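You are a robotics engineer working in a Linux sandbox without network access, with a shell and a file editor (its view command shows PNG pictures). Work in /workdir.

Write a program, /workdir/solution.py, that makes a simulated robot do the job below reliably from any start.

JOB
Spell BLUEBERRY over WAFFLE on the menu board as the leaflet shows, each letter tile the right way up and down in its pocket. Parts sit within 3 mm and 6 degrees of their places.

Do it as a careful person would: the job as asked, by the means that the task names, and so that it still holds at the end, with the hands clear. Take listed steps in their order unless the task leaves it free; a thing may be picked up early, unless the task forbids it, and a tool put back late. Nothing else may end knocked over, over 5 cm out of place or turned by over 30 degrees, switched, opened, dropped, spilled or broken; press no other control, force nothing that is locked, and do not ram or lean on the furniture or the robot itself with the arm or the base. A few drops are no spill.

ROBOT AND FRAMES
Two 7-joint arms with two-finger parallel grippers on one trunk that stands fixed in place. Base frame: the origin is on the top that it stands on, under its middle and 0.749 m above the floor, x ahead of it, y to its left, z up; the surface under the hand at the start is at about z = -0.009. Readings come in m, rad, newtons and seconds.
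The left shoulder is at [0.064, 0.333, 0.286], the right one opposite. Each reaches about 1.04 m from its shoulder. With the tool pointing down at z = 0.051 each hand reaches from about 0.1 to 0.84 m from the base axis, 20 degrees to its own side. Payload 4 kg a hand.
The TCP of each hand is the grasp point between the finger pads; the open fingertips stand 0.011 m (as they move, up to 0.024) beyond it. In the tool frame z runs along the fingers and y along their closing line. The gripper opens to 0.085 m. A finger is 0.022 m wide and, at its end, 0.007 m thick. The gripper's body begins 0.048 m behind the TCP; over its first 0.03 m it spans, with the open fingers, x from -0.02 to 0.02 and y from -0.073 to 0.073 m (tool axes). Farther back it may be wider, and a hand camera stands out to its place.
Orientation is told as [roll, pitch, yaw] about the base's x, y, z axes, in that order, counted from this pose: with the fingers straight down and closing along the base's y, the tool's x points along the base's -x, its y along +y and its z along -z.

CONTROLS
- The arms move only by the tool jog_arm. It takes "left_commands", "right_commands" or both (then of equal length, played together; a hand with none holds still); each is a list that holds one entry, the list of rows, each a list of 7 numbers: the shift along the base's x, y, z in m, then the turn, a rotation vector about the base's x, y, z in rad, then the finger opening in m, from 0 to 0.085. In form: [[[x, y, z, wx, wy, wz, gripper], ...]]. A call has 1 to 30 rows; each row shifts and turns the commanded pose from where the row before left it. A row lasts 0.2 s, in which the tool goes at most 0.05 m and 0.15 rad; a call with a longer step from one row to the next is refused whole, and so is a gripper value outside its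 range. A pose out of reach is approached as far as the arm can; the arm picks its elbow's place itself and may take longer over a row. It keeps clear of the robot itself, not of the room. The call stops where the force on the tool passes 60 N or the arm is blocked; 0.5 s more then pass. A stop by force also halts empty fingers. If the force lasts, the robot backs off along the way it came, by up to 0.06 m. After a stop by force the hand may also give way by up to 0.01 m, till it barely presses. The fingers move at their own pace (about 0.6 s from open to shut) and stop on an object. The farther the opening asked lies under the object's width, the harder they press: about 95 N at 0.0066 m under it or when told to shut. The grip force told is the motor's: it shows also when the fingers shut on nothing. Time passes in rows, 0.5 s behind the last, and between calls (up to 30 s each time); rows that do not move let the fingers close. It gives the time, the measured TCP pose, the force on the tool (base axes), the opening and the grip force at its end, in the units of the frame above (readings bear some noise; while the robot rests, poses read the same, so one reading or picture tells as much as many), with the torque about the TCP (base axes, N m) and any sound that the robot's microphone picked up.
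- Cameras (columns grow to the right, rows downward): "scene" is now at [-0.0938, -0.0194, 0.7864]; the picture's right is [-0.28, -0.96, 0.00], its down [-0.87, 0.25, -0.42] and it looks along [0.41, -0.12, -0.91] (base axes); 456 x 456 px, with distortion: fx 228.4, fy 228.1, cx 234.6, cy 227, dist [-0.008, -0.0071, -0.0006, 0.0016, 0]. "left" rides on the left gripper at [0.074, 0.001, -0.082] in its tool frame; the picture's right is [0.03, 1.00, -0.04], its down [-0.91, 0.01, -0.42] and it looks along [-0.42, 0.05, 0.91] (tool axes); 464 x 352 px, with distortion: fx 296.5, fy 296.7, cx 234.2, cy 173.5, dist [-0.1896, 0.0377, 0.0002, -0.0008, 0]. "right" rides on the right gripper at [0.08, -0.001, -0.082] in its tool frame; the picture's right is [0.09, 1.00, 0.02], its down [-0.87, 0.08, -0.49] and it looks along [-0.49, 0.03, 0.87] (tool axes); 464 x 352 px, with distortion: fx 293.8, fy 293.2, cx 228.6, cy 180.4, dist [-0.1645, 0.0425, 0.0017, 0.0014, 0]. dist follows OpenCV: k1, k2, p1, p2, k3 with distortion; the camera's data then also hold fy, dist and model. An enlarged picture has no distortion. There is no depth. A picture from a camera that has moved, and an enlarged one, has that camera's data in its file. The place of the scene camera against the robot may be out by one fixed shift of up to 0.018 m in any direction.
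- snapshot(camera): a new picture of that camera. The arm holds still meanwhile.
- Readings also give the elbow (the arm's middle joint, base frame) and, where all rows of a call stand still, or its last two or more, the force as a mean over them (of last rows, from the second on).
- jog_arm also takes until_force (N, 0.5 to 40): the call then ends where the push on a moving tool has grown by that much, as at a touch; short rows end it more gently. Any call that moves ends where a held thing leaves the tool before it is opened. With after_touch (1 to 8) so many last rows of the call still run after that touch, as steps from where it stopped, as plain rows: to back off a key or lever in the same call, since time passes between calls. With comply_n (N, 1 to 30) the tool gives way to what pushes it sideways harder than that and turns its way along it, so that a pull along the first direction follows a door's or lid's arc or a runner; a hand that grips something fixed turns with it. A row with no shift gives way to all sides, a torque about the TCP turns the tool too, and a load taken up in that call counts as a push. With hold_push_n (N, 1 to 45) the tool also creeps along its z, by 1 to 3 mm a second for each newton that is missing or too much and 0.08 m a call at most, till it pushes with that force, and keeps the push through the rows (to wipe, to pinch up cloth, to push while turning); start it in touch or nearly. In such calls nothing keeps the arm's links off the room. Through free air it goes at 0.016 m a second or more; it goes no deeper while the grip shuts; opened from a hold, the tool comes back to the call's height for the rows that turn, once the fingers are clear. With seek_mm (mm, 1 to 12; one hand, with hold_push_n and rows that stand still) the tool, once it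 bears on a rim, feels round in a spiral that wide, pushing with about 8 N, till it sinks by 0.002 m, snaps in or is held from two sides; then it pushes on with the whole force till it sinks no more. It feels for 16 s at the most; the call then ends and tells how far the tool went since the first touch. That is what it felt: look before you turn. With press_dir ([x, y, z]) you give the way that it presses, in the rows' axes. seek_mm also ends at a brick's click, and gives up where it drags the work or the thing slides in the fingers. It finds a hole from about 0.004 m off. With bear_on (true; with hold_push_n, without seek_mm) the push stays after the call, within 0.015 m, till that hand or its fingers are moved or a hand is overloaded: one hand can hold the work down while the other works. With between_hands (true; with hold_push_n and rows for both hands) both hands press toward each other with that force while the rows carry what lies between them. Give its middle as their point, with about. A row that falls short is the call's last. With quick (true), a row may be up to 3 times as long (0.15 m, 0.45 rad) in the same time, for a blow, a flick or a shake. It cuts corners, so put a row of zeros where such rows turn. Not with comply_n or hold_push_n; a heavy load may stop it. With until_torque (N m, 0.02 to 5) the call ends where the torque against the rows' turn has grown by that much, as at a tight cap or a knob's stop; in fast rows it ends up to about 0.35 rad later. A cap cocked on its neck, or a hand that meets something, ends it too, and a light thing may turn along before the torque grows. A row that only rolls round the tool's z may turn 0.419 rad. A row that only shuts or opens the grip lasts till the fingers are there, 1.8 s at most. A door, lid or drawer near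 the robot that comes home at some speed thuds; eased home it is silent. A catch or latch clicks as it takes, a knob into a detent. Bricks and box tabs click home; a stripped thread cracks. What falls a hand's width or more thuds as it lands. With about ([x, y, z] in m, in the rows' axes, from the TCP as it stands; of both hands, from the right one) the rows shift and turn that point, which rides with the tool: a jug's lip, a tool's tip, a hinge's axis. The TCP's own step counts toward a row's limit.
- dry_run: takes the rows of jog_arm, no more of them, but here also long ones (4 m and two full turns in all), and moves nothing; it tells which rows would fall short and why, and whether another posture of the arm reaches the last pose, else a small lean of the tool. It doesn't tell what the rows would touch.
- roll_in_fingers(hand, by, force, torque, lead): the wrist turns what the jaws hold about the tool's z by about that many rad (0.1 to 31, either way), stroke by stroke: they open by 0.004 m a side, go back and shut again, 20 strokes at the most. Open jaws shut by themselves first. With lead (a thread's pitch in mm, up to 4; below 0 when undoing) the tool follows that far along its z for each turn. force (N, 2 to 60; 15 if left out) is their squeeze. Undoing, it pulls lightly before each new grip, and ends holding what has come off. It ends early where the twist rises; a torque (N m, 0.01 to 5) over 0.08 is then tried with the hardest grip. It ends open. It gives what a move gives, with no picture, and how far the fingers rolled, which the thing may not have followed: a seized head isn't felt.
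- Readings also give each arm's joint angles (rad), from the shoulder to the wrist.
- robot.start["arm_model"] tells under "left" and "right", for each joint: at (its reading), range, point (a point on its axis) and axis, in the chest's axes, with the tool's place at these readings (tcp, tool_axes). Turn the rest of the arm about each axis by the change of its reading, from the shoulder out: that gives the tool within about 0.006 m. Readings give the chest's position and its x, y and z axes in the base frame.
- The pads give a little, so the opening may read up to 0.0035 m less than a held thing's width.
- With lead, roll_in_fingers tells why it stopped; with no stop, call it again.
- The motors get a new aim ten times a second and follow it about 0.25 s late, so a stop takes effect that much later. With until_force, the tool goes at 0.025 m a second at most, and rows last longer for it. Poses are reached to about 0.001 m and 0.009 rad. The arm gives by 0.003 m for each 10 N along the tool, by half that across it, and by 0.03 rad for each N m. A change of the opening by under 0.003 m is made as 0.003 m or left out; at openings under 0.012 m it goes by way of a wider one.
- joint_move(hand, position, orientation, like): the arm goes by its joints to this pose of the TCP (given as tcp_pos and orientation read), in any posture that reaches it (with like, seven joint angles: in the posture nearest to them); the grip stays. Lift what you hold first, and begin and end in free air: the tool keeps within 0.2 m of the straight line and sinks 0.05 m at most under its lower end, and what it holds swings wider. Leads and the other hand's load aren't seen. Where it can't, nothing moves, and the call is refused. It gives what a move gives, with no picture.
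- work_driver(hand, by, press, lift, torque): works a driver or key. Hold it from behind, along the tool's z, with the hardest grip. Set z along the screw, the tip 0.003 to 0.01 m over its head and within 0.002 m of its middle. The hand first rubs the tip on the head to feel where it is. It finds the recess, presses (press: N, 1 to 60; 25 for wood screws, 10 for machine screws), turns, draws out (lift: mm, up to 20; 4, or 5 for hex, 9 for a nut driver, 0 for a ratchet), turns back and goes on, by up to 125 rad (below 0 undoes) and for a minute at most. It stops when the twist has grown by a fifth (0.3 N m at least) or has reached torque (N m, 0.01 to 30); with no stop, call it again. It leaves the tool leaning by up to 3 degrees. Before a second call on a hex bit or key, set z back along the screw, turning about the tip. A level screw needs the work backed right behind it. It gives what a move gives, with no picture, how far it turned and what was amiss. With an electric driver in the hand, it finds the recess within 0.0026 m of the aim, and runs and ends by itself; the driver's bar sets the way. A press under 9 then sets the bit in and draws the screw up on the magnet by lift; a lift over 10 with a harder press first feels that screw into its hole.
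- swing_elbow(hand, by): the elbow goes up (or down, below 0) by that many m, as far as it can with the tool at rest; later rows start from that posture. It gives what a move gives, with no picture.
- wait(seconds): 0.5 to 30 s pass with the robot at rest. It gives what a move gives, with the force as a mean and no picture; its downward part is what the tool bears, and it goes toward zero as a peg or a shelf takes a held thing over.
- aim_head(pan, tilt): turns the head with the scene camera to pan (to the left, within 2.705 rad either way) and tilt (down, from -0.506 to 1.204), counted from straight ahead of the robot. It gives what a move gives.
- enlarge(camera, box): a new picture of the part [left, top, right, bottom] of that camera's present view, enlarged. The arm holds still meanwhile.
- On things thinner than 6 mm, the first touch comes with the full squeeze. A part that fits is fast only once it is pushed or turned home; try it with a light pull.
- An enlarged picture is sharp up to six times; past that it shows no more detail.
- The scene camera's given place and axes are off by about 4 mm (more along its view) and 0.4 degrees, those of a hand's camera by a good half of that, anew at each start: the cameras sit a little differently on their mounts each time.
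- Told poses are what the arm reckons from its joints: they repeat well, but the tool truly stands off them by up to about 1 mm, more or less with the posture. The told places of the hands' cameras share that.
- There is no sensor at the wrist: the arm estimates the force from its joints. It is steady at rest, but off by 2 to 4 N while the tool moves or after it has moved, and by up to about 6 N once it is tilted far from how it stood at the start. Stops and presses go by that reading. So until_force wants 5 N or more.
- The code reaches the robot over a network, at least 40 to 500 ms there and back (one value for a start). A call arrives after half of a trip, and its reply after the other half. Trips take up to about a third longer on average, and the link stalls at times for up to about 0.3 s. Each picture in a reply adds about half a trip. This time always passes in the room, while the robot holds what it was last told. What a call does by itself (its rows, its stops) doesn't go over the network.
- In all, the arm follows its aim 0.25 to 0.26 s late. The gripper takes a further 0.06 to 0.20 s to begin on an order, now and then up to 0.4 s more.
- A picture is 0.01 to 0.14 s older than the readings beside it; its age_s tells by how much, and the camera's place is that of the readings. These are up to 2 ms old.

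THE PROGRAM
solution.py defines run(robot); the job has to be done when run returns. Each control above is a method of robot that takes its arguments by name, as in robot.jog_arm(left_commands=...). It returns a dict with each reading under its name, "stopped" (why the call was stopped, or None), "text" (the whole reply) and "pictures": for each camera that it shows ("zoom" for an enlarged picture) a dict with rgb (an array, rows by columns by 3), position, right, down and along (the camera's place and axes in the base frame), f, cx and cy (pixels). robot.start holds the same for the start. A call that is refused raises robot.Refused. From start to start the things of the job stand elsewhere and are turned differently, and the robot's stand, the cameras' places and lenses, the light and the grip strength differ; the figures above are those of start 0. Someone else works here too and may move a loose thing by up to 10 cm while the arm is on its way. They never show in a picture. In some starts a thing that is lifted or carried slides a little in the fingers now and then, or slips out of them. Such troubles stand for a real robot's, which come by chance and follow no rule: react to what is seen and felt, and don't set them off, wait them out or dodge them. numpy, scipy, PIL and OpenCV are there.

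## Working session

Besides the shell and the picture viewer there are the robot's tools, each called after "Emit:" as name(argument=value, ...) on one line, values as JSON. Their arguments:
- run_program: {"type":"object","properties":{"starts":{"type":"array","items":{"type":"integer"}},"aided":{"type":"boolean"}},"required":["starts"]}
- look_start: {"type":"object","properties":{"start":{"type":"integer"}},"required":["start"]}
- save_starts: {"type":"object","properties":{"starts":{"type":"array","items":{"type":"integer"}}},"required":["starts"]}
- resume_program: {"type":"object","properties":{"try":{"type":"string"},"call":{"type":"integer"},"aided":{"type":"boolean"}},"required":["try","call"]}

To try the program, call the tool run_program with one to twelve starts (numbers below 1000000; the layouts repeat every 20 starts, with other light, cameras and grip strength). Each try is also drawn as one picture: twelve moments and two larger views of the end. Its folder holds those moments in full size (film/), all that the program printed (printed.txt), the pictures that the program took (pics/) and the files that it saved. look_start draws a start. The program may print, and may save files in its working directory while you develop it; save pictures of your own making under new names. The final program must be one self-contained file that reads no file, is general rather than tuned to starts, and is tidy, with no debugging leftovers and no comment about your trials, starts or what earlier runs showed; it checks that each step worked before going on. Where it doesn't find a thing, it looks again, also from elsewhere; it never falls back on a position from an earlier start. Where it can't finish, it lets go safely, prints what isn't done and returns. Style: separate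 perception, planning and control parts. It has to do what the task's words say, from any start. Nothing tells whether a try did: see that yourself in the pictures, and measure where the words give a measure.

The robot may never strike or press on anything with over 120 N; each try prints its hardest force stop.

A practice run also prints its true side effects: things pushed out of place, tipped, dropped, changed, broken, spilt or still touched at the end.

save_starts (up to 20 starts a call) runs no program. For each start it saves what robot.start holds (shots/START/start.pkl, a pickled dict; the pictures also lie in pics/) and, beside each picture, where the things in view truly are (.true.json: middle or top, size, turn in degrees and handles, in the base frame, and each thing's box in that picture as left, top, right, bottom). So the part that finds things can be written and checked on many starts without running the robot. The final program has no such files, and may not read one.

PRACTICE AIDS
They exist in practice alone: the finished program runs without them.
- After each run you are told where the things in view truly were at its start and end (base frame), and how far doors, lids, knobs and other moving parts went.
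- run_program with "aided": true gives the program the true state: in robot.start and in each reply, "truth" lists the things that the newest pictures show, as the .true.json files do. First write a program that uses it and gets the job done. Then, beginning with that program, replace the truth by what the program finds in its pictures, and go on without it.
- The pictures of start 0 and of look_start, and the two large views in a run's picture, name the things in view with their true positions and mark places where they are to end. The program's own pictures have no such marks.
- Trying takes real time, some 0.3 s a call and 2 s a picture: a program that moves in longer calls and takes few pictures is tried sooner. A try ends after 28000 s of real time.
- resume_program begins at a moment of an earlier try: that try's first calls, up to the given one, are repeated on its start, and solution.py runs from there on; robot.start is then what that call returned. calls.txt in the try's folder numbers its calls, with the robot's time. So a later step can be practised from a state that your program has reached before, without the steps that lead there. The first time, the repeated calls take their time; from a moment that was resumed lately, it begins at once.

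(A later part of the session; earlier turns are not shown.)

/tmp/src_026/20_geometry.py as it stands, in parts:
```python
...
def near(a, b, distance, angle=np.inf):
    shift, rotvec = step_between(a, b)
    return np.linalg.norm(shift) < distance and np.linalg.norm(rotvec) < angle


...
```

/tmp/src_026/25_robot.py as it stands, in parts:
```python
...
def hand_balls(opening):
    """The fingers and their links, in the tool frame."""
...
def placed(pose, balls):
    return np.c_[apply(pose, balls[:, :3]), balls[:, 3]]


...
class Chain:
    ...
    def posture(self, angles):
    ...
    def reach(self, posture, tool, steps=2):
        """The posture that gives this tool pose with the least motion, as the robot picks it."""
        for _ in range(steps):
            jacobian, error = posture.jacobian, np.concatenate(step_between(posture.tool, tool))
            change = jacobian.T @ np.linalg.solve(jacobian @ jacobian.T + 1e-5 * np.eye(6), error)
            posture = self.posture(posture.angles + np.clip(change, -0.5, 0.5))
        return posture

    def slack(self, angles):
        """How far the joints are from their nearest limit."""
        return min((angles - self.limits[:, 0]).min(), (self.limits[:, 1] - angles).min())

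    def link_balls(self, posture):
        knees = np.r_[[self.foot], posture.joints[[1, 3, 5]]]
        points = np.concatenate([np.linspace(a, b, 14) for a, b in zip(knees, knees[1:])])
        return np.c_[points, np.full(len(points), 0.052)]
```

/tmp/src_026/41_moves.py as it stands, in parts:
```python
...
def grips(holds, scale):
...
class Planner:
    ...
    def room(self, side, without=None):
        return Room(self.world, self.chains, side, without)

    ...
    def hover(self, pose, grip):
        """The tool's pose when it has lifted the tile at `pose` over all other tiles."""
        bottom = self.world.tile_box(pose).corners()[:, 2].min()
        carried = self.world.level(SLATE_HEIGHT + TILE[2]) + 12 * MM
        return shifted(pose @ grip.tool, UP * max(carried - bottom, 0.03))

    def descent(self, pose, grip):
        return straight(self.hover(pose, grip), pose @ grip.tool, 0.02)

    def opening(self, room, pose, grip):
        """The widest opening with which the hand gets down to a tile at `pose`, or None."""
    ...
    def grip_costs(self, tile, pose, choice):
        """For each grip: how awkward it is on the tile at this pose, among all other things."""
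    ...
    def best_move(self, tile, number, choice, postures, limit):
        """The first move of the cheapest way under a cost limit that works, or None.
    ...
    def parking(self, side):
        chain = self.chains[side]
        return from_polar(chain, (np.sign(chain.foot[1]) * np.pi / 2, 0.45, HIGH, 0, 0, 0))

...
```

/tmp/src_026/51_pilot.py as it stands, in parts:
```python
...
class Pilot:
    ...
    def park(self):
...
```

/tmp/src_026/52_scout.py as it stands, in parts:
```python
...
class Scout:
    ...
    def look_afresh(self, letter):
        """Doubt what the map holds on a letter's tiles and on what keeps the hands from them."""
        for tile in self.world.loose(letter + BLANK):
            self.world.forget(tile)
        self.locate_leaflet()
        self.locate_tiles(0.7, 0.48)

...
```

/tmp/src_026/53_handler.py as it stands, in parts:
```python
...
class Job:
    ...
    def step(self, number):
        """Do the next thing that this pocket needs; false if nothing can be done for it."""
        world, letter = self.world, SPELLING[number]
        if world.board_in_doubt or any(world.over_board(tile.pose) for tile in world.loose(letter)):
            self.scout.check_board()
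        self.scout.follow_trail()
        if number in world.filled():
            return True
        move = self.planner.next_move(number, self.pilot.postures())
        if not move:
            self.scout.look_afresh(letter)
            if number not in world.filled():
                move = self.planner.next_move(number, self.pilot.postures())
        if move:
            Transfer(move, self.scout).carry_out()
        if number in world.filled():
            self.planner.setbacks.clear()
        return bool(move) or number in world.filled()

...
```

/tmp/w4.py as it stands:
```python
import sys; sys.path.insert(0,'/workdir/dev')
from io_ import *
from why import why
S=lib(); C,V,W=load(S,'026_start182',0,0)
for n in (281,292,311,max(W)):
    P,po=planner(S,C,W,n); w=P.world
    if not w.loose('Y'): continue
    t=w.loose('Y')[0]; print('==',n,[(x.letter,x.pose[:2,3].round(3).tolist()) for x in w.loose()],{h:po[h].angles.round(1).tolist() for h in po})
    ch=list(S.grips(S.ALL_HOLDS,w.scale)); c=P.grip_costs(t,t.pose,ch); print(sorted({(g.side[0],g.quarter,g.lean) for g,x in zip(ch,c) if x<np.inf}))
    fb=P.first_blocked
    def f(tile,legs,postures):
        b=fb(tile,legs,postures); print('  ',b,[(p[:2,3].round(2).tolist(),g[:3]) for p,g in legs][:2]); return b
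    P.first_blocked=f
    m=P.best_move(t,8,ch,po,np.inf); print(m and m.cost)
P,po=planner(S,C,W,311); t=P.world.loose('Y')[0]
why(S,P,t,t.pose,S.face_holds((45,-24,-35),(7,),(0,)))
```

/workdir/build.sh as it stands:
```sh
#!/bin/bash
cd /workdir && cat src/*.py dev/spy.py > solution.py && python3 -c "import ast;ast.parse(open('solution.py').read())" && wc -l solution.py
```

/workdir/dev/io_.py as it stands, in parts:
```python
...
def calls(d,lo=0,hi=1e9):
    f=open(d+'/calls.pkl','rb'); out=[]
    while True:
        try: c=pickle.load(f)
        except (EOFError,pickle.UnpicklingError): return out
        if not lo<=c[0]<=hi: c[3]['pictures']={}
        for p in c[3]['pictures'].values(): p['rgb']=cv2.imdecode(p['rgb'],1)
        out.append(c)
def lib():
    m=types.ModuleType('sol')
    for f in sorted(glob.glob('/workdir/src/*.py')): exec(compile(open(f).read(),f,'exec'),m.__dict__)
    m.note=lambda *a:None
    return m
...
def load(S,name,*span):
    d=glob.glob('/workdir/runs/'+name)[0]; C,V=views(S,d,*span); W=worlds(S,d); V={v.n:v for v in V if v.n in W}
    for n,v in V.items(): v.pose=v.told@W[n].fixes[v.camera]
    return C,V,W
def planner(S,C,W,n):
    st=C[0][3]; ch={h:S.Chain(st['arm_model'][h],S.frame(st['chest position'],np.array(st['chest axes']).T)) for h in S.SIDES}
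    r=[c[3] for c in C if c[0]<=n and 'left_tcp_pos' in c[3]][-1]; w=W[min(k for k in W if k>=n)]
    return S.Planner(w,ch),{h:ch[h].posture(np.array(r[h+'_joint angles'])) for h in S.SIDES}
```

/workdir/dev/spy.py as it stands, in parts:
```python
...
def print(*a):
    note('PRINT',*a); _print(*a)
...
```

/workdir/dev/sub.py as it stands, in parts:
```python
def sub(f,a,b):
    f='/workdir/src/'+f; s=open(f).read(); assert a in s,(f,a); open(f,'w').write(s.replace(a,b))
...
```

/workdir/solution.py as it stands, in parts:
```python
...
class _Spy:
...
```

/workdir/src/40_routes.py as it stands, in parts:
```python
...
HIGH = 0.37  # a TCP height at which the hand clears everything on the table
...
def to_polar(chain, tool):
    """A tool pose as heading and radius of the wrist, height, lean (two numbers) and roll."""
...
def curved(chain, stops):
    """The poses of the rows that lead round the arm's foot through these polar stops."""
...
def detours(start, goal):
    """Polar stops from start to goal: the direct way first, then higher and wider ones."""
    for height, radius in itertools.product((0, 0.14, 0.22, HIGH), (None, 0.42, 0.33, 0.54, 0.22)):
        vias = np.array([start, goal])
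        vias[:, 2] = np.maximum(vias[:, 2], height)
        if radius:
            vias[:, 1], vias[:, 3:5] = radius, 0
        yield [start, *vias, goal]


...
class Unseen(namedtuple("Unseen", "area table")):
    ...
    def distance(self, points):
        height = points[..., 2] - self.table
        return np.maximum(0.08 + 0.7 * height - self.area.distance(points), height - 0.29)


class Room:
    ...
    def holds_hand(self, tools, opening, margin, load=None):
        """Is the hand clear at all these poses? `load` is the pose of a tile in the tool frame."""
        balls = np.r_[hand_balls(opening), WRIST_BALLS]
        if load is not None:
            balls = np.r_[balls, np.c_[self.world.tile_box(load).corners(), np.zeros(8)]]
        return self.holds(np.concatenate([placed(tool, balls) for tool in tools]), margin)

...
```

```bash
cd /workdir && cat > dev/moved_why.py <<'EOF'
import sys; sys.path.insert(0,'/workdir/dev')
from io_ import *
from collections import Counter
import copy,time
S=lib(); verbose=len(sys.argv)>2
names=['Lplate','Lconn','Lcol','Lsh','Rplate','Rconn','Rcol','Rsh','mast','plate','bracket','unseen','leaflet']
for f in sorted(glob.glob(sys.argv[1])):
    name,n,k,pose,letter,old=pickle.load(open(f,'rb'))
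    C,V,W=load(S,name,0,0); P,po=planner(S,C,W,n); w=P.world
    po={h:P.chains[h].reach(P.chains[h].posture(np.array(S.PARKED_ANGLES)),P.parking(h),8) for h in po}
    t=min(w.tiles,key=lambda x:np.linalg.norm(x.pose-old)); t.pose=pose; w.places.append(pose[:3,3])
    w.tiles=[o for o in w.tiles if o is t or o.letter not in S.SPELLING or not S.near(o.pose,pose,.07)]
    ch=list(S.grips(S.ALL_HOLDS,w.scale)); fb=P.first_blocked; log=Counter()
    def ff(tile,legs,postures):
        b=fb(tile,legs,postures); log[b]+=1; return b
    P.first_blocked=ff; c0=time.process_time(); m=P.best_move(t,k,ch,po,np.inf)
    print('=====',f,letter,pose[:2,3].round(3),m and (round(m.cost,1),m.grip[:3]),dict(log),'%.1fs'%(time.process_time()-c0))
    if m or not verbose: continue
    c=P.grip_costs(t,t.pose,ch); done=set()
    for k in np.argsort(c):
        g=ch[k]
        if c[k]==np.inf or g[:3] in done: continue
        done.add(g[:3]); room=P.room(g.side,t); op=P.opening(room,t.pose,g); goal=P.hover(t.pose,g); posture=po[g.side]
        print(g[:3],round(c[k],1),'goal ok',room.holds_hand([goal],op,.005),S.to_polar(room.chain,goal).round(2))
        first,last=S.to_polar(room.chain,posture.tool),S.to_polar(room.chain,goal)
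        out=Counter()
        for stops in S.detours(first,last):
            tools=S.curved(room.chain,stops)
            B=np.r_[S.hand_balls(op),S.WRIST_BALLS]; b=np.concatenate([S.placed(x,B) for x in tools]); o=[]
            for j,(s,m) in enumerate(room.tall+[(s,.005) for s in room.low]):
                d=s.distance(b[:,:3])-b[:,3]
                if d.min()<m: o.append(names[j] if j<len(room.tall) else 'low')
            if not o:
                p=posture; others=[(names[j],solid) for j,(solid,_) in enumerate(room.tall) if not any(solid is own for own in room.chain.stand)]
                for i,tool in enumerate(tools+P.descent(t.pose,g)):
                    bf,p=p,room.chain.reach(p,tool); links=room.chain.link_balls(p)[21:]
                    if not S.near(p.tool,tool,.001,.01): o.append('short')
                    if room.chain.slack(p.angles)<.08: o.append('limit%s'%p.angles.round(1))
                    if abs(p.angles-bf.angles).max()>.4: o.append('jump')
                    o+=['link-'+n for n,s in others if (s.distance(links[:,:3])<links[:,3]).any()]
                    if o: break
            out[' '.join(o)]+=1
        print('      ',[(b,a) for a,b in out.most_common() if len(a.split())<2 or 'limit' in a])
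print(P.chains['left'].limits.T)
EOF
python3 dev/moved_why.py '/tmp/moved_*.pkl' v
```

```text
===== /tmp/moved_142_0_12.pkl Y [-0.015  0.223] None {0: 8, 1: 4, 2: 1} 2.9s
('right', 0, 24) 0.6 goal ok False [ 1.9   0.62  0.07 -0.35  0.23 -2.16]
       [(2, 'Lsh')]
('right', 2, -12) 0.9 goal ok True [ 1.81  0.59  0.07 -0.18  0.1   1.07]
       [(3, 'mast'), (2, 'Lsh')]
('right', 3, -12) 0.9 goal ok True [ 1.76  0.5   0.07 -0.09 -0.19  2.7 ]
       [(3, 'mast'), (2, 'Lsh')]
('right', 0, 35) 0.9 goal ok True [ 1.97  0.65  0.07 -0.48  0.37 -2.23]
       [(3, 'mast'), (2, 'Lsh')]
('right', 1, 24) 1.3 goal ok True [ 1.82  0.44  0.07 -0.2  -0.37 -0.51]
       [(3, 'mast'), (2, 'Lsh')]
('right', 2, -24) 1.7 goal ok True [ 1.9   0.62  0.07 -0.35  0.23  0.98]
       [(3, 'mast'), (2, 'Lsh')]
('right', 3, -24) 2.4 goal ok True [ 1.82  0.44  0.07 -0.2  -0.37  2.64]
       [(3, 'mast'), (2, 'unseen'), (2, 'Lsh')]
('left', 0, 35) 7.2 goal ok True [-2.92  0.27  0.07  0.28  0.54  2.66]
       [(6, 'mast'), (1, 'unseen'), (1, 'link-unseen'), (1, 'limit[ 0.2 -1.2 -0.7  2.2 -0.7  2.  -0.7]'), (1, 'limit[-0.5 -0.9 -0.7  1.8 -0.6  2.  -0.5]')]
===== /tmp/moved_144_12_2.pkl R [-0.025  0.238] None {0: 11} 4.7s
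('right', 0, 24) 0.6 goal ok True [ 1.88  0.47  0.08 -0.29 -0.3  -0.76]
       [(7, 'mast'), (2, 'Lsh')]
('right', 2, -12) 0.9 goal ok True [ 1.79  0.52  0.08 -0.13 -0.16  2.46]
       [(7, 'mast'), (2, 'Lsh')]
('right', 2, -24) 1.7 goal ok True [ 1.88  0.47  0.08 -0.29 -0.3   2.38]
       [(7, 'mast'), (2, 'Lsh')]
('right', 1, -24) 1.7 goal ok True [ 1.88  0.66  0.08 -0.3   0.29  0.8 ]
       [(7, 'mast'), (2, 'Lsh')]
('right', 3, 35) 2.0 goal ok True [ 1.94  0.7   0.08 -0.41  0.45 -2.4 ]
       [(7, 'mast'), (2, 'Lsh')]
('right', 0, 35) 2.1 goal ok True [ 1.95  0.44  0.08 -0.45 -0.41 -0.84]
       [(7, 'mast'), (1, 'Lsh')]
('right', 2, -35) 3.7 goal ok True [ 1.95  0.44  0.08 -0.45 -0.41  2.31]
       [(7, 'mast'), (1, 'Lsh')]
('left', 2, -35) 3.7 goal ok True [-2.15  0.3   0.08 -0.07  0.61  0.12]
       [(11, 'mast')]
('left', 2, -24) 4.5 goal ok True [-2.16  0.26  0.08 -0.06  0.42  0.13]
       [(10, 'mast'), (1, 'limit[-0.4 -0.8 -2.2  2.5 -0.8  0.8  1. ]')]
('left', 0, 35) 6.6 goal ok True [-2.15  0.3   0.08 -0.07  0.61 -3.02]
       [(7, 'mast'), (1, 'limit[ 0.8  0.4 -1.2  2.5  0.7  0.6  1.9]'), (1, 'link-mast'), (1, 'limit[ 0.5 -0.3 -1.   2.2 -0.3  1.1  3.2]'), (1, 'limit[ 0.4 -0.4 -0.8  1.8 -0.3  1.6  3.2]')]
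('left', 0, 24) 7.9 goal ok True [-2.16  0.26  0.08 -0.06  0.42 -3.01]
       [(5, 'mast'), (1, 'limit[ 0.8  0.4 -1.2  2.5  0.7  0.6  1.9]'), (1, 'limit[ 1.6  0.8 -0.8  2.5  0.8  0.6  2.1] link-mast'), (1, 'limit[ 0.6 -0.3 -1.1  2.2 -0.3  1.1  3.2]'), (1, 'Lsh'), (1, 'limit[ 0.4 -0.4 -0.8  1.8 -0.3  1.6  3.2]')]
===== /tmp/moved_144_13_13.pkl E [-0.053  0.277] None {0: 14} 5.2s
('right', 3, 24) 0.6 goal ok True [ 1.95  0.66  0.08 -0.39  0.16 -1.97]
       [(7, 'mast'), (2, 'Lsh')]
('right', 1, -12) 0.9 goal ok True [ 1.86  0.63  0.08 -0.2   0.06  1.26]
       [(7, 'mast'), (2, 'Lsh')]
('right', 3, 35) 1.3 goal ok True [ 2.02  0.68  0.08 -0.54  0.28 -2.04]
       [(6, 'mast'), (2, 'Lsh')]
('right', 1, -24) 1.7 goal ok True [ 1.95  0.66  0.08 -0.39  0.16  1.17]
       [(7, 'mast'), (2, 'Lsh')]
('right', 2, -12) 1.9 goal ok True [ 1.78  0.55  0.08 -0.05 -0.2   2.91]
       [(7, 'mast'), (3, 'Lsh')]
('right', 2, -24) 2.4 goal ok True [ 1.81  0.49  0.08 -0.11 -0.41  2.89]
       [(7, 'mast'), (3, 'Lsh')]
('right', 0, 24) 2.4 goal ok False [ 1.81  0.48  0.08 -0.11 -0.4  -0.26]
       [(3, 'Lsh')]
('right', 3, 45) 2.5 goal ok True [ 2.08  0.7   0.08 -0.68  0.39 -2.1 ]
       [(6, 'mast'), (2, 'Lsh')]
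('right', 1, -35) 5.3 goal ok True [ 2.01  0.68  0.08 -0.55  0.27  1.11]
       [(6, 'mast'), (2, 'Lsh')]
('left', 1, -35) 5.4 goal ok True [-2.97  0.29  0.08  0.12  0.6  -0.19]
       [(10, 'mast')]
('left', 3, 35) 5.5 goal ok True [-2.98  0.3   0.08  0.11  0.6   2.96]
       [(7, 'mast'), (1, 'limit[ 0.3 -1.1 -1.2  2.5 -1.   1.4 -1.1]'), (1, 'link-unseen'), (1, 'limit[ 0.1 -1.2 -0.6  2.2 -0.7  2.  -0.8]'), (1, 'limit[-0.6 -0.9 -0.7  1.8 -0.6  2.  -0.6]')]
('left', 3, 45) 5.6 goal ok True [-3.    0.34  0.08  0.13  0.78  2.98]
       [(7, 'mast'), (1, 'limit[ 0.3 -1.1 -1.2  2.5 -1.   1.4 -1.1]'), (1, 'link-unseen'), (1, 'limit[ 0.  -1.2 -0.7  2.2 -0.7  2.  -0.8]'), (1, 'limit[-0.6 -0.9 -0.7  1.8 -0.6  2.  -0.6]')]
('right', 0, 35) 5.7 goal ok True [ 1.83  0.45  0.08 -0.17 -0.59 -0.28]
       [(8, 'mast'), (2, 'Lsh')]
('right', 2, -35) 7.2 goal ok True [ 1.83  0.45  0.08 -0.17 -0.59  2.86]
       [(7, 'mast'), (3, 'Lsh')]
===== /tmp/moved_144_13_3.pkl E [-0.058  0.251] None {0: 18} 6.5s
('right', 3, 12) 0.3 goal ok False [ 1.88  0.61  0.08 -0.2   0.07 -1.91]
       [(2, 'Lsh')]
('right', 3, 24) 0.6 goal ok True [ 1.97  0.64  0.08 -0.38  0.18 -2.  ]
       [(7, 'mast'), (2, 'Lsh')]
('right', 1, -12) 0.9 goal ok True [ 1.88  0.61  0.08 -0.2   0.07  1.23]
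       [(7, 'mast'), (2, 'Lsh')]
('right', 3, 35) 0.9 goal ok True [ 2.05  0.66  0.08 -0.53  0.3  -2.08]
       [(6, 'mast'), (2, 'Lsh')]
('right', 1, 0) 1.0 goal ok True [ 1.78  0.59  0.08  0.   -0.    1.33]
       [(7, 'mast'), (2, 'Lsh')]
('right', 0, 12) 1.3 goal ok False [ 1.8   0.52  0.08 -0.05 -0.2  -0.26]
       [(3, 'Lsh')]
('right', 2, -12) 1.5 goal ok True [ 1.8   0.53  0.08 -0.05 -0.2   2.88]
       [(7, 'mast'), (3, 'Lsh')]
('right', 0, 24) 1.6 goal ok True [ 1.84  0.47  0.08 -0.12 -0.4  -0.3 ]
       [(8, 'mast'), (2, 'Lsh')]
('right', 3, 45) 1.7 goal ok True [ 2.1   0.68  0.08 -0.66  0.42 -2.13]
       [(6, 'mast'), (2, 'Lsh')]
('right', 1, -24) 1.7 goal ok True [ 1.97  0.64  0.08 -0.38  0.18  1.14]
       [(7, 'mast'), (2, 'Lsh')]
('right', 2, 0) 2.5 goal ok True [ 1.77  0.59  0.07  0.   -0.    2.91]
       [(7, 'mast'), (3, 'Lsh')]
('right', 2, -24) 2.7 goal ok True [ 1.84  0.47  0.08 -0.12 -0.4   2.85]
       [(7, 'mast'), (3, 'Lsh')]
('right', 1, -35) 3.5 goal ok True [ 2.04  0.66  0.08 -0.54  0.29  1.07]
       [(6, 'mast'), (2, 'Lsh')]
('left', 1, -35) 3.6 goal ok True [-2.9   0.3   0.08  0.17  0.59 -0.28]
       [(11, 'mast')]
('left', 1, -24) 4.2 goal ok True [-2.86  0.27  0.08  0.13  0.4  -0.32]
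       [(11, 'mast')]
('left', 3, 35) 5.0 goal ok True [-2.9   0.31  0.08  0.16  0.59  2.87]
       [(7, 'mast'), (1, 'limit[ 0.2 -1.  -1.3  2.5 -1.   1.3 -1. ]'), (1, 'link-unseen'), (1, 'limit[ 0.1 -1.2 -0.7  2.2 -0.7  2.  -0.8]'), (1, 'limit[-0.7 -0.8 -0.7  1.8 -0.5  2.  -0.6]')]
('left', 3, 45) 5.3 goal ok True [-2.94  0.35  0.08  0.18  0.76  2.9 ]
       [(7, 'mast'), (1, 'unseen'), (1, 'link-unseen'), (1, 'limit[ 0.1 -1.2 -0.7  2.2 -0.7  2.  -0.8]'), (1, 'limit[-0.7 -0.9 -0.7  1.8 -0.5  2.  -0.6]')]
('left', 3, 24) 7.0 goal ok True [-2.86  0.27  0.08  0.13  0.4   2.83]
       [(7, 'mast'), (1, 'limit[ 0.2 -1.  -1.3  2.5 -1.   1.3 -1. ]'), (1, 'link-unseen'), (1, 'limit[ 0.1 -1.3 -0.6  2.2 -0.7  2.  -0.8]'), (1, 'limit[-0.6 -0.9 -0.7  1.8 -0.6  2.  -0.6]')]
===== /tmp/moved_144_13_4.pkl E [-0.03   0.231] None {0: 10} 4.8s
('right', 3, 24) 0.6 goal ok True [ 1.91  0.64  0.08 -0.32  0.27 -2.26]
       [(7, 'mast'), (2, 'Lsh')]
('right', 0, 24) 0.8 goal ok True [ 1.87  0.46  0.08 -0.25 -0.33 -0.65]
       [(7, 'mast'), (2, 'Lsh')]
('right', 1, -12) 0.9 goal ok True [ 1.83  0.6   0.08 -0.17  0.12  0.96]
       [(7, 'mast'), (2, 'Lsh')]
('right', 2, -12) 0.9 goal ok True [ 1.79  0.51  0.08 -0.11 -0.18  2.57]
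       [(7, 'mast'), (3, 'Lsh')]
('right', 3, 35) 1.3 goal ok True [ 1.97  0.68  0.08 -0.45  0.42 -2.32]
       [(6, 'mast'), (2, 'Lsh')]
('right', 1, -24) 1.7 goal ok True [ 1.91  0.64  0.08 -0.32  0.27  0.88]
       [(7, 'mast'), (2, 'Lsh')]
('right', 2, -24) 1.9 goal ok True [ 1.87  0.46  0.08 -0.25 -0.33  2.49]
       [(7, 'mast'), (2, 'Lsh')]
('left', 2, -24) 3.6 goal ok True [-2.12  0.26  0.08 -0.08  0.41  0.2 ]
       [(9, 'mast'), (1, 'limit[ 1.6  0.8 -0.7  2.5  0.7  0.6 -1. ] link-mast'), (1, 'limit[-0.4 -0.8 -2.2  2.5 -0.9  0.8  0.9]')]
('left', 3, 35) 6.6 goal ok True [-3.01  0.27  0.08  0.29  0.54  2.66]
       [(6, 'mast'), (1, 'unseen'), (1, 'link-unseen'), (1, 'limit[ 0.3 -1.3 -0.6  2.2 -0.7  2.  -0.6]'), (1, 'limit[-0.6 -0.9 -0.7  1.8 -0.6  2.  -0.4]')]
('left', 0, 24) 6.8 goal ok True [-2.12  0.26  0.08 -0.08  0.41 -2.95]
       [(5, 'mast'), (1, 'limit[ 0.7  0.4 -1.2  2.5  0.6  0.6  1.8]'), (1, 'limit[ 1.6  0.8 -0.8  2.5  0.7  0.6  2.1] link-mast'), (1, 'link-mast'), (1, 'limit[ 0.6 -0.3 -1.1  2.2 -0.3  1.1  3.2]'), (1, 'limit[ 1.6  0.8 -0.7  2.5  0.7  0.6  2.2] link-mast'), (1, 'limit[ 0.4 -0.4 -0.8  1.8 -0.3  1.6  3.2]')]
===== /tmp/moved_144_13_6.pkl E [-0.014  0.253] None {0: 3} 2.6s
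('right', 2, -12) 0.9 goal ok False [ 1.74  0.53  0.08 -0.09 -0.19  2.71]
       [(3, 'Lsh')]
('right', 2, -24) 2.1 goal ok True [ 1.8   0.47  0.08 -0.2  -0.37  2.65]
       [(7, 'mast'), (3, 'Lsh')]
('right', 3, 35) 4.0 goal ok True [ 1.96  0.68  0.08 -0.49  0.37 -2.22]
       [(7, 'mast'), (2, 'Lsh')]
===== /tmp/moved_145_14_8.pkl E [ 0.008 -0.239] None {0: 5} 3.3s
('left', 3, -12) 0.9 goal ok False [-1.74  0.52  0.08  0.14 -0.16 -2.41]
       [(2, 'Rsh')]
('left', 3, -24) 1.7 goal ok True [-1.83  0.47  0.08  0.31 -0.29 -2.32]
       [(7, 'mast'), (2, 'Rsh')]
('left', 3, -35) 3.6 goal ok True [-1.91  0.44  0.08  0.48 -0.38 -2.25]
       [(7, 'mast'), (1, 'Rsh')]
('right', 3, -35) 4.2 goal ok True [ 2.11  0.28  0.08 -0.01  0.61  0.01]
       [(11, 'mast')]
('right', 1, 35) 7.3 goal ok True [ 2.11  0.28  0.08 -0.01  0.61 -3.13]
       [(4, 'mast'), (2, 'link-unseen'), (1, 'limit[-0.5 -0.8 -1.4  2.5 -0.9  1.1 -1.4]'), (1, 'Rsh')]
===== /tmp/moved_159_7_0.pkl U [ 0.081 -0.031] None {0: 6, 2: 2} 2.1s
('left', 1, 35) 2.2 goal ok False [-1.    0.38  0.08 -0.57  0.22 -1.95]
       [(7, 'plate')]
('left', 1, 45) 2.2 goal ok False [-0.91  0.4   0.08 -0.7   0.35 -2.03]
       [(7, 'plate')]
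('right', 1, 45) 2.5 goal ok False [0.95 0.42 0.08 0.54 0.57 2.39]
       [(15, 'plate')]
('right', 1, 35) 2.7 goal ok False [1.02 0.4  0.08 0.45 0.42 2.33]
       [(16, 'plate')]
('left', 3, -35) 3.5 goal ok False [-1.    0.38  0.08 -0.57  0.22  1.2 ]
       [(8, 'plate')]
('right', 3, -35) 3.5 goal ok False [ 1.02  0.4   0.08  0.45  0.42 -0.82]
       [(15, 'plate')]
[[-3.0543 -2.1991 -3.0543  0.0349 -3.0543 -2.042  -3.2543]
 [ 3.0543  2.1991  3.0543  2.5307  3.0543  2.042   3.2543]]
```

```bash
cd /workdir && cat > /tmp/e2.py <<'EOF'
import sys; sys.path.insert(0,'/workdir/dev')
from sub import *
sub('40_routes.py','''    """Polar stops from start to goal: the direct way first, then higher and wider ones."""
    for height, radius in itertools.product((0, 0.14, 0.22, HIGH), (None, 0.42, 0.33, 0.54, 0.22)):
''','''    """Polar stops from start to goal: the direct way first, then higher, wider and closer ones."""
    heights, radii = (0, 0.14, 0.22, HIGH), (None, 0.42, 0.33, 0.54)
    for height, radius in [*itertools.product(heights, radii), *itertools.product(heights, [0.22])]:
''')
sub('53_handler.py','''            self.scout.look_afresh(letter)
''','''            self.scout.look_afresh(letter)
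            self.pilot.park()
''')
EOF
python3 /tmp/e2.py; python3 /tmp/w4.py | head -11; ./build.sh; awk 'length>100' src/*.py | grep -v 'note(' 
```

```text
== 311 [('F', [0.116, 0.246]), ('P', [0.191, 0.261]), ('W', [0.373, 0.196]), ('K', [0.147, 0.136]), ('L', [0.289, 0.268]), ('A', [-0.007, 0.569]), ('E', [0.074, 0.809]), ('T', [0.181, 0.905]), ('F', [0.275, 0.766]), ('Y', [0.008, 0.25])] {'left': [-1.2, 0.3, 0.6, 1.3, -0.2, 1.6, 0.2], 'right': [-1.4, 0.3, 0.3, 1.3, -0.1, 1.6, 0.1]}
[('l', 1, 35), ('l', 1, 45), ('l', 3, -35), ('r', 1, 35), ('r', 1, 45), ('r', 3, -35), ('r', 3, -24)]
   2 [([0.01, 0.25], ('right', 1, 35)), ([0.06, 0.2], ('right', 1, 35))]
   0 [([0.01, 0.25], ('right', 1, 35)), ([0.24, 0.2], ('right', 1, 35))]
   0 [([0.01, 0.25], ('right', 1, 45)), ([0.24, 0.2], ('right', 1, 45))]
   0 [([0.01, 0.25], ('left', 3, -35)), ([0.24, 0.2], ('left', 3, -35))]
   0 [([0.01, 0.25], ('right', 3, -35)), ([0.24, 0.2], ('right', 3, -35))]
   1 [([0.01, 0.25], ('left', 1, 45)), ([0.46, 0.2], ('left', 1, 45))]
   None [([0.01, 0.25], ('left', 1, 35)), ([0.36, 0.03], ('left', 1, 35))]
10.734394085871996
== 498 [('P', [0.191, 0.261]), ('K', [0.147, 0.136]), ('T', [0.181, 0.905]), ('Y', [0.008, 0.25])] {'left': [-1.8, 0.8, -0.8, 2.3, 0.3, 0.8, 2.3], 'right': [-1.4, 0.3, 0.3, 1.3, -0.1, 1.6, 0.1]}
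2278 solution.py
```

Emit:
run_program(starts=[182], aided=true)

```text
start 182: the program ran to its end; ended at 929 s after 466 calls; force stops 0; side effects: none; picture: runs/027_start182/film.png
truly, at the start (base frame, m): menu board middle [0.204, 0.531, 0.001], turned -84.0 degrees; letter b tile middle [0.197, 0.766, -0.001], turned 58.0 degrees; letter l tile middle [0.289, 0.267, -0.001], turned 110.0 degrees; letter u tile middle [0.24, 0.843, -0.001], turned -129.0 degrees; letter e tile middle [0.075, 0.809, -0.001], turned 103.0 degrees; letter b tile middle [0.214, 0.192, -0.001], turned 108.0 degrees; letter e tile middle [-0.016, 0.66, -0.001], turned -166.0 degrees; letter r tile middle [0.356, 0.031, -0.001], turned -6.0 degrees; letter r tile middle [-0.019, 0.84, -0.001], turned -93.0 degrees; letter y tile middle [0.034, 0.17, -0.001], turned 149.0 degrees; letter w tile middle [0.372, 0.195, -0.001], turned 16.0 degrees; letter a tile middle [-0.007, 0.57, -0.001], turned 121.0 degrees; letter f tile middle [0.115, 0.245, -0.001], turned 166.0 degrees; letter f tile middle [0.275, 0.765, -0.001], turned -124.0 degrees; letter l tile middle [0.198, 0.087, -0.001], turned -121.0 degrees; letter e tile middle [0.378, 0.766, -0.001], turned -47.0 degrees
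truly, at the end (base frame, m): menu board middle [0.204, 0.531, 0.001], turned -84.0 degrees; letter b tile middle [0.206, 0.683, 0.014], turned -84.0 degrees; letter l tile middle [0.16, 0.47, 0.014], turned -84.0 degrees; letter u tile middle [0.214, 0.608, 0.014], turned -85.0 degrees; letter e tile middle [0.164, 0.432, 0.014], turned -84.0 degrees; letter b tile middle [0.221, 0.533, 0.014], turned -84.0 degrees; letter e tile middle [0.225, 0.495, 0.014], turned -83.0 degrees; letter r tile middle [0.23, 0.458, 0.014], turned -84.0 degrees; letter r tile middle [0.233, 0.42, 0.014], turned -84.0 degrees; letter y tile middle [0.237, 0.383, 0.014], turned -84.0 degrees; letter w tile middle [0.145, 0.62, 0.014], turned -84.0 degrees; letter a tile middle [0.149, 0.582, 0.014], turned -84.0 degrees; letter f tile middle [0.156, 0.507, 0.014], turned -84.0 degrees; letter f tile middle [0.152, 0.545, 0.014], turned -85.0 degrees; letter l tile middle [0.209, 0.646, 0.014], turned -84.0 degrees; letter e tile middle [0.218, 0.57, 0.014], turned -84.0 degrees
Done: the board reads BLUEBERRY over WAFFLE.
```

```bash
cd /workdir && cat dev/rep.sh; dev/rep.sh 027; grep -n "MOVE\|Setback" runs/027_start182/log.txt | cut -c1-200; cat runs/027_start182/printed.txt
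```

```text
#!/bin/bash
# short report of runs matching a prefix
for d in /workdir/runs/$1*; do f=$d/log.txt; echo "== $(basename $d) $(grep -h '^. cpu' $f) moves $(grep -c MOVE $f) short $(grep -c 'fall short' $f) cal $(grep calibrated $f | awk '{printf "%s/%s ",$3,$4}') minheld $(grep 'held match' $f | awk '{print $4}' | sort -n | head -1) pressed $(grep '^. pressed' $f | awk '{printf "%s ",$5}')"
awk '/^  #/{c=$1} /sought/{print "  ",c,p,$0} {if($2=="seat")p=$3" "$4" "$5} /left the tool|REFUSED|Traceback/{print "  ",c,"SLIP/REF",substr($0,length($0)-60)} /CHAOS/{print "  ",c,$0} /PRINT/{if($3!="Done:")print "  ",c,$0} /MOVE/{m=1} /gone [A-Z]/{if(m)print "  ",c,$0}' $f | cut -c1-170; done
== 027_start182 . cpu 124 moves 21 short 0 cal 139/0.324 171/0.38  minheld 0.855 pressed -0.5 0.9 
364:. MOVE 0 B left 2 0 0 0.0314 [0.196 0.766 0.00708] [0.205 0.683 0.0225]
399:. MOVE 1 L left 0 0 0 1.84 [0.199 0.0868 0.00708] [0.209 0.646 0.0225]
443:. MOVE 2 U left 0 0 0 0.231 [0.239 0.844 0.00708] [0.213 0.608 0.0225]
478:. MOVE 3 E left 2 12 0.316 1.13 [0.377 0.766 0.00708] [0.217 0.571 0.0225]
514:. MOVE None B right 1 0 0 3.17 [0.214 0.193 0.00708] [0.297 0.195 0.00708]
551:. MOVE 4 B left 2 12 0.316 1.24 [0.297 0.196 0.00708] [0.221 0.533 0.0225]
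592:. MOVE 5 E left 2 12 0.316 2.04 [-0.0179 0.66 0.00708] [0.225 0.496 0.0225]
631:. MOVE 6 R right 0 24 0.632 1.82 [0.356 0.0306 0.00708] [0.229 0.458 0.0225]
671:. MOVE None R left 0 0 0 7.05 [-0.0208 0.84 0.00708] [0.042 0.735 0.00708]
710:. MOVE 7 R left 2 35 0.921 5.06 [0.041 0.735 0.00708] [0.233 0.42 0.0225]
745:. MOVE None Y right 0 0 0 3.01 [0.0337 0.169 0.00708] [0.072 0.105 0.00708]
785:. MOVE 8 Y right 0 12 0.316 0.916 [0.072 0.105 0.00708] [0.237 0.383 0.0225]
823:. MOVE 9 W left 2 0 0 1.23 [0.373 0.196 0.00708] [0.144 0.619 0.0225]
864:. MOVE None A left 2 -12 0.857 5.89 [-0.00701 0.569 0.00708] [0.042 0.735 0.00708]
898:. MOVE 10 A left 2 12 0.316 2.26 [0.0427 0.736 0.00708] [0.148 0.582 0.0225]
933:. MOVE None F left 0 0 0 4.66 [0.275 0.765 0.00708] [0.042 0.735 0.00708]
966:. MOVE 11 F left 2 12 0.316 2.7 [0.0426 0.736 0.00708] [0.152 0.545 0.0225]
1002:. MOVE 12 F left 2 45 1.18 10.2 [0.116 0.246 0.00708] [0.156 0.507 0.0225]
1037:. MOVE 13 L left 2 24 0.632 6.91 [0.289 0.268 0.00708] [0.16 0.47 0.0225]
1075:. MOVE None E left 2 0 0 8.25 [0.074 0.809 0.00708] [0.042 0.735 0.00708]
1108:. MOVE 14 E left 2 35 0.921 6.34 [0.0419 0.735 0.00708] [0.164 0.433 0.0225]
Done: the board reads BLUEBERRY over WAFFLE.
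```

```bash
cd /workdir && tail -8 runs/026_start182/calls.txt | cut -c1-150; sed -n 305,315p runs/026_start182/calls.txt | cut -c1-120; cat dev/spy.py; cat src/50_arms.py
```

```text
494 996.5 s jog_arm
495 998.9 s jog_arm
496 1000.8 s jog_arm
497 1002.1 s jog_arm
498 1002.2 s snapshot
499 1004.5 s swing_elbow
500 1004.7 s dry_run
501 1010.8 s jog_arm
305 675.2 s enlarge
306 676.2 s enlarge
307 676.7 s enlarge
308 677.3 s enlarge
309 679.0 s enlarge
310 680.1 s enlarge
311 681.6 s enlarge
312 687.0 s snapshot
313 687.3 s enlarge
314 688.2 s dry_run
315 691.9 s jog_arm


# ---- development wrapper (not part of the final program)
import pickle as _pk, time as _tm, sys as _sys, traceback as _tb
class _Spy:
    def __init__(s,robot):
        s._r=robot; s.start=robot.start; s.Refused=robot.Refused; s._log=open('log.txt','w'); s._f=open('calls.pkl','wb'); s._n=0
        s._dump('start',{},robot.start)
    def _dump(s,name,k,r):
        r=dict(r); r['pictures']={c:{**p,'rgb':cv2.imencode('.png',p['rgb'])[1]} for c,p in r.get('pictures',{}).items()}
        _pk.dump((s._n,name,k,r),s._f); s._f.flush()
    def write(s,t): s._log.write(t); s._log.flush()
    def flush(s): pass
    def __getattr__(s,name):
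        def call(**k):
            s._n+=1
            try: r=getattr(s._r,name)(**k)
            except Exception as e:
                s.write('  #%d %s REFUSED %s\n'%(s._n,name,e)); raise
            s._dump(name,k,r)
            ex=[l[:170] for l in r['text'].split('\n') if not l.startswith(('time:','left_','right_','chest','head','truth','taken','every row','stops so far')) and 'joints allow' not in l and 'times; it has' not in l]
            hs=[h for h in('left','right') if h+'_commands' in k or k.get('hand')==h]
            o=' '.join('%s n%d %s %s q%s F%s w%s/%s'%(h[0],len(k.get(h+'_commands',[[]])[0]),r[h+'_tcp_pos'],r[h+'_orientation'],np.round(r[h+'_joint angles'],1).tolist(),r[h+'_ft_force'],r[h+'_grip_width'],r[h+'_finger_force']) for h in hs if h+'_tcp_pos' in r).replace(', ',',')
            s.write('  #%d %s t%s %s %s %s\n'%(s._n,name,r.get('time',''),{a:b for a,b in k.items() if 'commands' not in a} or '',o,ex or ''))
            return r
        return call
_run=run
def note(*a):
    _SPY.write('. '+' '.join(str(np.round(x,4).tolist()) if isinstance(x,(np.ndarray,float)) else str(x) for x in a)+'\n')
_print=print
def print(*a):
    note('PRINT',*a); _print(*a)
def run(robot):
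    global _SPY
    _SPY=_Spy(robot); t=_tm.process_time()
    try: _run(_SPY)
    except Exception:
        _SPY.write(_tb.format_exc()); raise
    note('cpu',_tm.process_time()-t)
_view=Cameras.view
def _spy_view(self,camera,picture):
    w=self.world
    with open('world.pkl','ab') as f: _pk.dump((_SPY._n,dict(fixes=w.fixes,table=w.table,scale=w.scale,doubt=w.doubt,board=w.board and w.board.pose,leaflet=w.leaflet and w.leaflet.planes,tiles=[(t.letter,t.pose,t.pocket,t.pixel) for t in w.tiles],places=np.array(w.places,np.float32),bare=np.packbits(w.bare))),f)
    return _view(self,camera,picture)
Cameras.view=_spy_view
def note(*a):
    _SPY.write('. '+' '.join(str([float('%.3g'%v) if abs(v)<.99 and x.size!=6 else round(float(v),1) for v in x.ravel()]) if isinstance(x,np.ndarray) else '%.3g'%x if isinstance(x,float) else str(x) for x in a).replace(', ',' ')+'\n')
# =============================================================================
# Control: arms and cameras
# =============================================================================

class Setback(Exception):
    """A step did not work. The job looks again and goes on from what it sees."""


FAULTS = (Setback, ValueError, cv2.error)  # the last two come of fits that have no solution


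class Link:
    """The robot and its latest readings."""

    def __init__(self, robot):
        self.robot = robot
        self.readings = dict(robot.start)

    def call(self, name, **arguments):
        try:
            reply = getattr(self.robot, name)(**arguments)
        except self.robot.Refused as refusal:
            raise Setback(f"{name} was refused: {refusal}") from refusal
        self.readings.update(reply)
        return reply


class Arm:
    """One arm with its gripper."""

    def __init__(self, link, side):
        self.link, self.side = link, side
        chest = frame(link.readings["chest position"], np.transpose(link.readings["chest axes"]))
        self.chain = Chain(link.readings["arm_model"][side], chest)
        self.opening = FULL_OPENING
        self.aim = self.tool  # rows count from the commanded pose, which is only estimated
        self.calls_since_stop = 0

    def reading(self, name):
        return self.link.readings[f"{self.side}_{name}"]

    @property
    def tool(self):
        axes = Rotation.from_euler("xyz", self.reading("orientation")).as_matrix()
        return frame(self.reading("tcp_pos"), axes @ TOOL_DOWN)

    @property
    def posture(self):
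        return self.chain.posture(np.array(self.reading("joint angles")))

    def balls(self, with_wrist):
        hand = hand_balls(self.reading("grip_width"))
        hand = np.r_[hand, WRIST_BALLS] if with_wrist else hand
        return np.r_[placed(self.tool, hand), self.chain.link_balls(self.posture)]

    def holds_something(self):
        return (self.reading("grip_width") > self.opening + 3 * MM
                and self.reading("finger_force") > 5)

    def start_afresh(self):
        self.aim, self.calls_since_stop = self.tool, 0

    def commands(self, tools):
        rows = [np.r_[np.concatenate(step_between(a, b)), self.opening].tolist()
                for a, b in zip([self.aim] + tools, tools)]
        return {f"{self.side}_commands": [rows]}

    def can_follow(self, tools):
        """Ask the robot, which knows its own body best."""
        thinned = tools[::-1][::len(tools) // 30 + 1][::-1]
        return "fall short" not in self.link.call("dry_run", **self.commands(thinned))["text"]

    def jog(self, tools, **options):
        """Go through the poses, one a row; false if the arm was stopped or fell short."""
        for first in range(0, len(tools), 30):
            part = tools[first:first + 30]
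            stopped = self.link.call("jog_arm", **self.commands(part), **options)["stopped"]
            note("off", np.concatenate(step_between(part[-1], self.tool)) * 1e3)
            if stopped or not near(part[-1], self.tool, 0.008, 0.05):
                self.start_afresh()
                return False
            self.aim = part[-1]
        if not options:
            self.calls_since_stop += 1
            error = np.array(step_between(self.aim, self.tool))
            shift, rotvec = error / min(self.calls_since_stop, 3)
            self.aim = frame(self.aim[:3, 3] + shift, turn(rotvec) @ self.aim[:3, :3])
        return True

    def follow(self, tools):
        held = self.holds_something()
        if not self.jog(tools + tools[-1:]):
            lost = held and not self.holds_something()
            raise Setback(f"the {self.side} hand " + ("lost its tile" if lost else "was held up"))

    def go(self, tool):
        self.follow(straight(self.aim, tool, 0.015))

    def go_by_joints(self, tool, like):
        orientation = Rotation.from_matrix(tool[:3, :3] @ TOOL_DOWN).as_euler("xyz")
        self.link.call("joint_move", hand=self.side, position=tool[:3, 3].tolist(),
                       orientation=orientation.tolist(), like=like)
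        self.start_afresh()

    def feel(self, tool, force):
        """Go slowly to a pose; false if the hand met something on the way."""
        return self.jog(straight(self.aim, tool, 2.5 * MM), until_force=force)

    def press(self, tool, force):
        """Push slowly down into a pose, with about this much more force at most, and ease off."""
        deeper = shifted(tool, -7 * MM * UP)
        self.jog(straight(self.aim, deeper, 0.7 * MM) + [tool], until_force=force)

    def set_fingers(self, opening):
        self.opening = opening
        self.link.call("jog_arm", **self.commands([self.aim] * 3))

    def raise_elbow(self):
        """Bring the elbow back up once it has wandered far to one side."""
        shoulder, elbow, wrist = self.posture.joints[[1, 3, 5]]
        if abs((elbow - shoulder) @ unit(np.cross(UP, wrist - shoulder))) > 0.12:
            self.link.call("swing_elbow", hand=self.side, by=0.3)
            self.start_afresh()


class Cameras:
    """Takes pictures and turns them into views."""

    def __init__(self, link, arms, world):
        self.link, self.arms, self.world = link, arms, world

    def view(self, camera, picture):
        balls = np.concatenate([arm.balls(side != camera) for side, arm in self.arms.items()])
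        return View(camera, picture, self.world.fixes[camera], np.r_[balls, HEAD_MAST_BALLS])

    def snapshot(self, camera):
        return self.view(camera, self.link.call("snapshot", camera=camera)["pictures"][camera])

    def zoom(self, scene, place, radius):
        """The part of the scene camera's view round a place, enlarged."""
        half = min(radius / scene.pixel_size(place), scene.size.min() / 2 - 1)
        middle = np.clip(scene.project(place), half, scene.size - 1 - half)
        box = np.r_[middle - half, middle + half].astype(int).tolist()
        reply = self.link.call("enlarge", camera="scene", box=box)
        return self.view("scene", reply["pictures"]["zoom"])
```

```bash
cd /workdir && cat > dev/resume.sh <<'EOF'
#!/bin/bash
# dev build for resume_program: adds the arm model of the given run
cd /workdir; ./build.sh
python3 - "$1" >> solution.py <<'PY'
import sys; sys.path.insert(0,'/workdir/dev')
from io_ import *
st=calls('/workdir/runs/'+sys.argv[1],0,0)[0][3]
print('_MODEL=%r'%{k:st[k] for k in ('arm_model','chest position','chest axes')})
print('''_init=_Spy.__init__
def _init2(s,robot):
    for k,v in _MODEL.items(): robot.start.setdefault(k,v)
    _init(s,robot)
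_Spy.__init__=_init2''')
PY
EOF
chmod +x dev/resume.sh; dev/resume.sh 026_start182
```

```text
2278 solution.py
```

Emit:
resume_program(try="026_start182", call=501, aided=true)

```text
start 182: the program ran to its end; ended at 1390 s after 182 calls; force stops 0; side effects: none; picture: runs/028_start182/film.png
truly, at the start (base frame, m): menu board middle [0.204, 0.531, 0.001], turned -84.0 degrees; letter b tile middle [0.197, 0.766, -0.001], turned 58.0 degrees; letter l tile middle [0.289, 0.267, -0.001], turned 110.0 degrees; letter u tile middle [0.24, 0.843, -0.001], turned -129.0 degrees; letter e tile middle [0.075, 0.809, -0.001], turned 103.0 degrees; letter b tile middle [0.214, 0.192, -0.001], turned 108.0 degrees; letter e tile middle [-0.016, 0.66, -0.001], turned -166.0 degrees; letter r tile middle [0.356, 0.031, -0.001], turned -6.0 degrees; letter r tile middle [-0.019, 0.84, -0.001], turned -93.0 degrees; letter y tile middle [0.034, 0.17, -0.001], turned 149.0 degrees; letter w tile middle [0.372, 0.195, -0.001], turned 16.0 degrees; letter a tile middle [-0.007, 0.57, -0.001], turned 121.0 degrees; letter f tile middle [0.115, 0.245, -0.001], turned 166.0 degrees; letter f tile middle [0.275, 0.765, -0.001], turned -124.0 degrees; letter l tile middle [0.198, 0.087, -0.001], turned -121.0 degrees; letter e tile middle [0.378, 0.766, -0.001], turned -47.0 degrees
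truly, at the end (base frame, m): menu board middle [0.204, 0.531, 0.001], turned -84.0 degrees; letter b tile middle [0.206, 0.683, 0.014], turned -84.0 degrees; letter l tile middle [0.161, 0.47, 0.014], turned -84.0 degrees; letter u tile middle [0.214, 0.608, 0.014], turned -84.0 degrees; letter e tile middle [0.164, 0.433, 0.014], turned -84.0 degrees; letter b tile middle [0.222, 0.533, 0.014], turned -84.0 degrees; letter e tile middle [0.218, 0.571, 0.014], turned -84.0 degrees; letter r tile middle [0.23, 0.458, 0.014], turned -84.0 degrees; letter r tile middle [0.233, 0.421, 0.014], turned -84.0 degrees; letter y tile middle [0.238, 0.384, 0.014], turned -84.0 degrees; letter w tile middle [0.145, 0.62, 0.014], turned -84.0 degrees; letter a tile middle [0.149, 0.582, 0.014], turned -84.0 degrees; letter f tile middle [0.157, 0.507, 0.014], turned -84.0 degrees; letter f tile middle [0.152, 0.545, 0.014], turned -84.0 degrees; letter l tile middle [0.21, 0.646, 0.014], turned -84.0 degrees; letter e tile middle [0.225, 0.495, 0.014], turned -84.0 degrees
Done: the board reads BLUEBERRY over WAFFLE.
```

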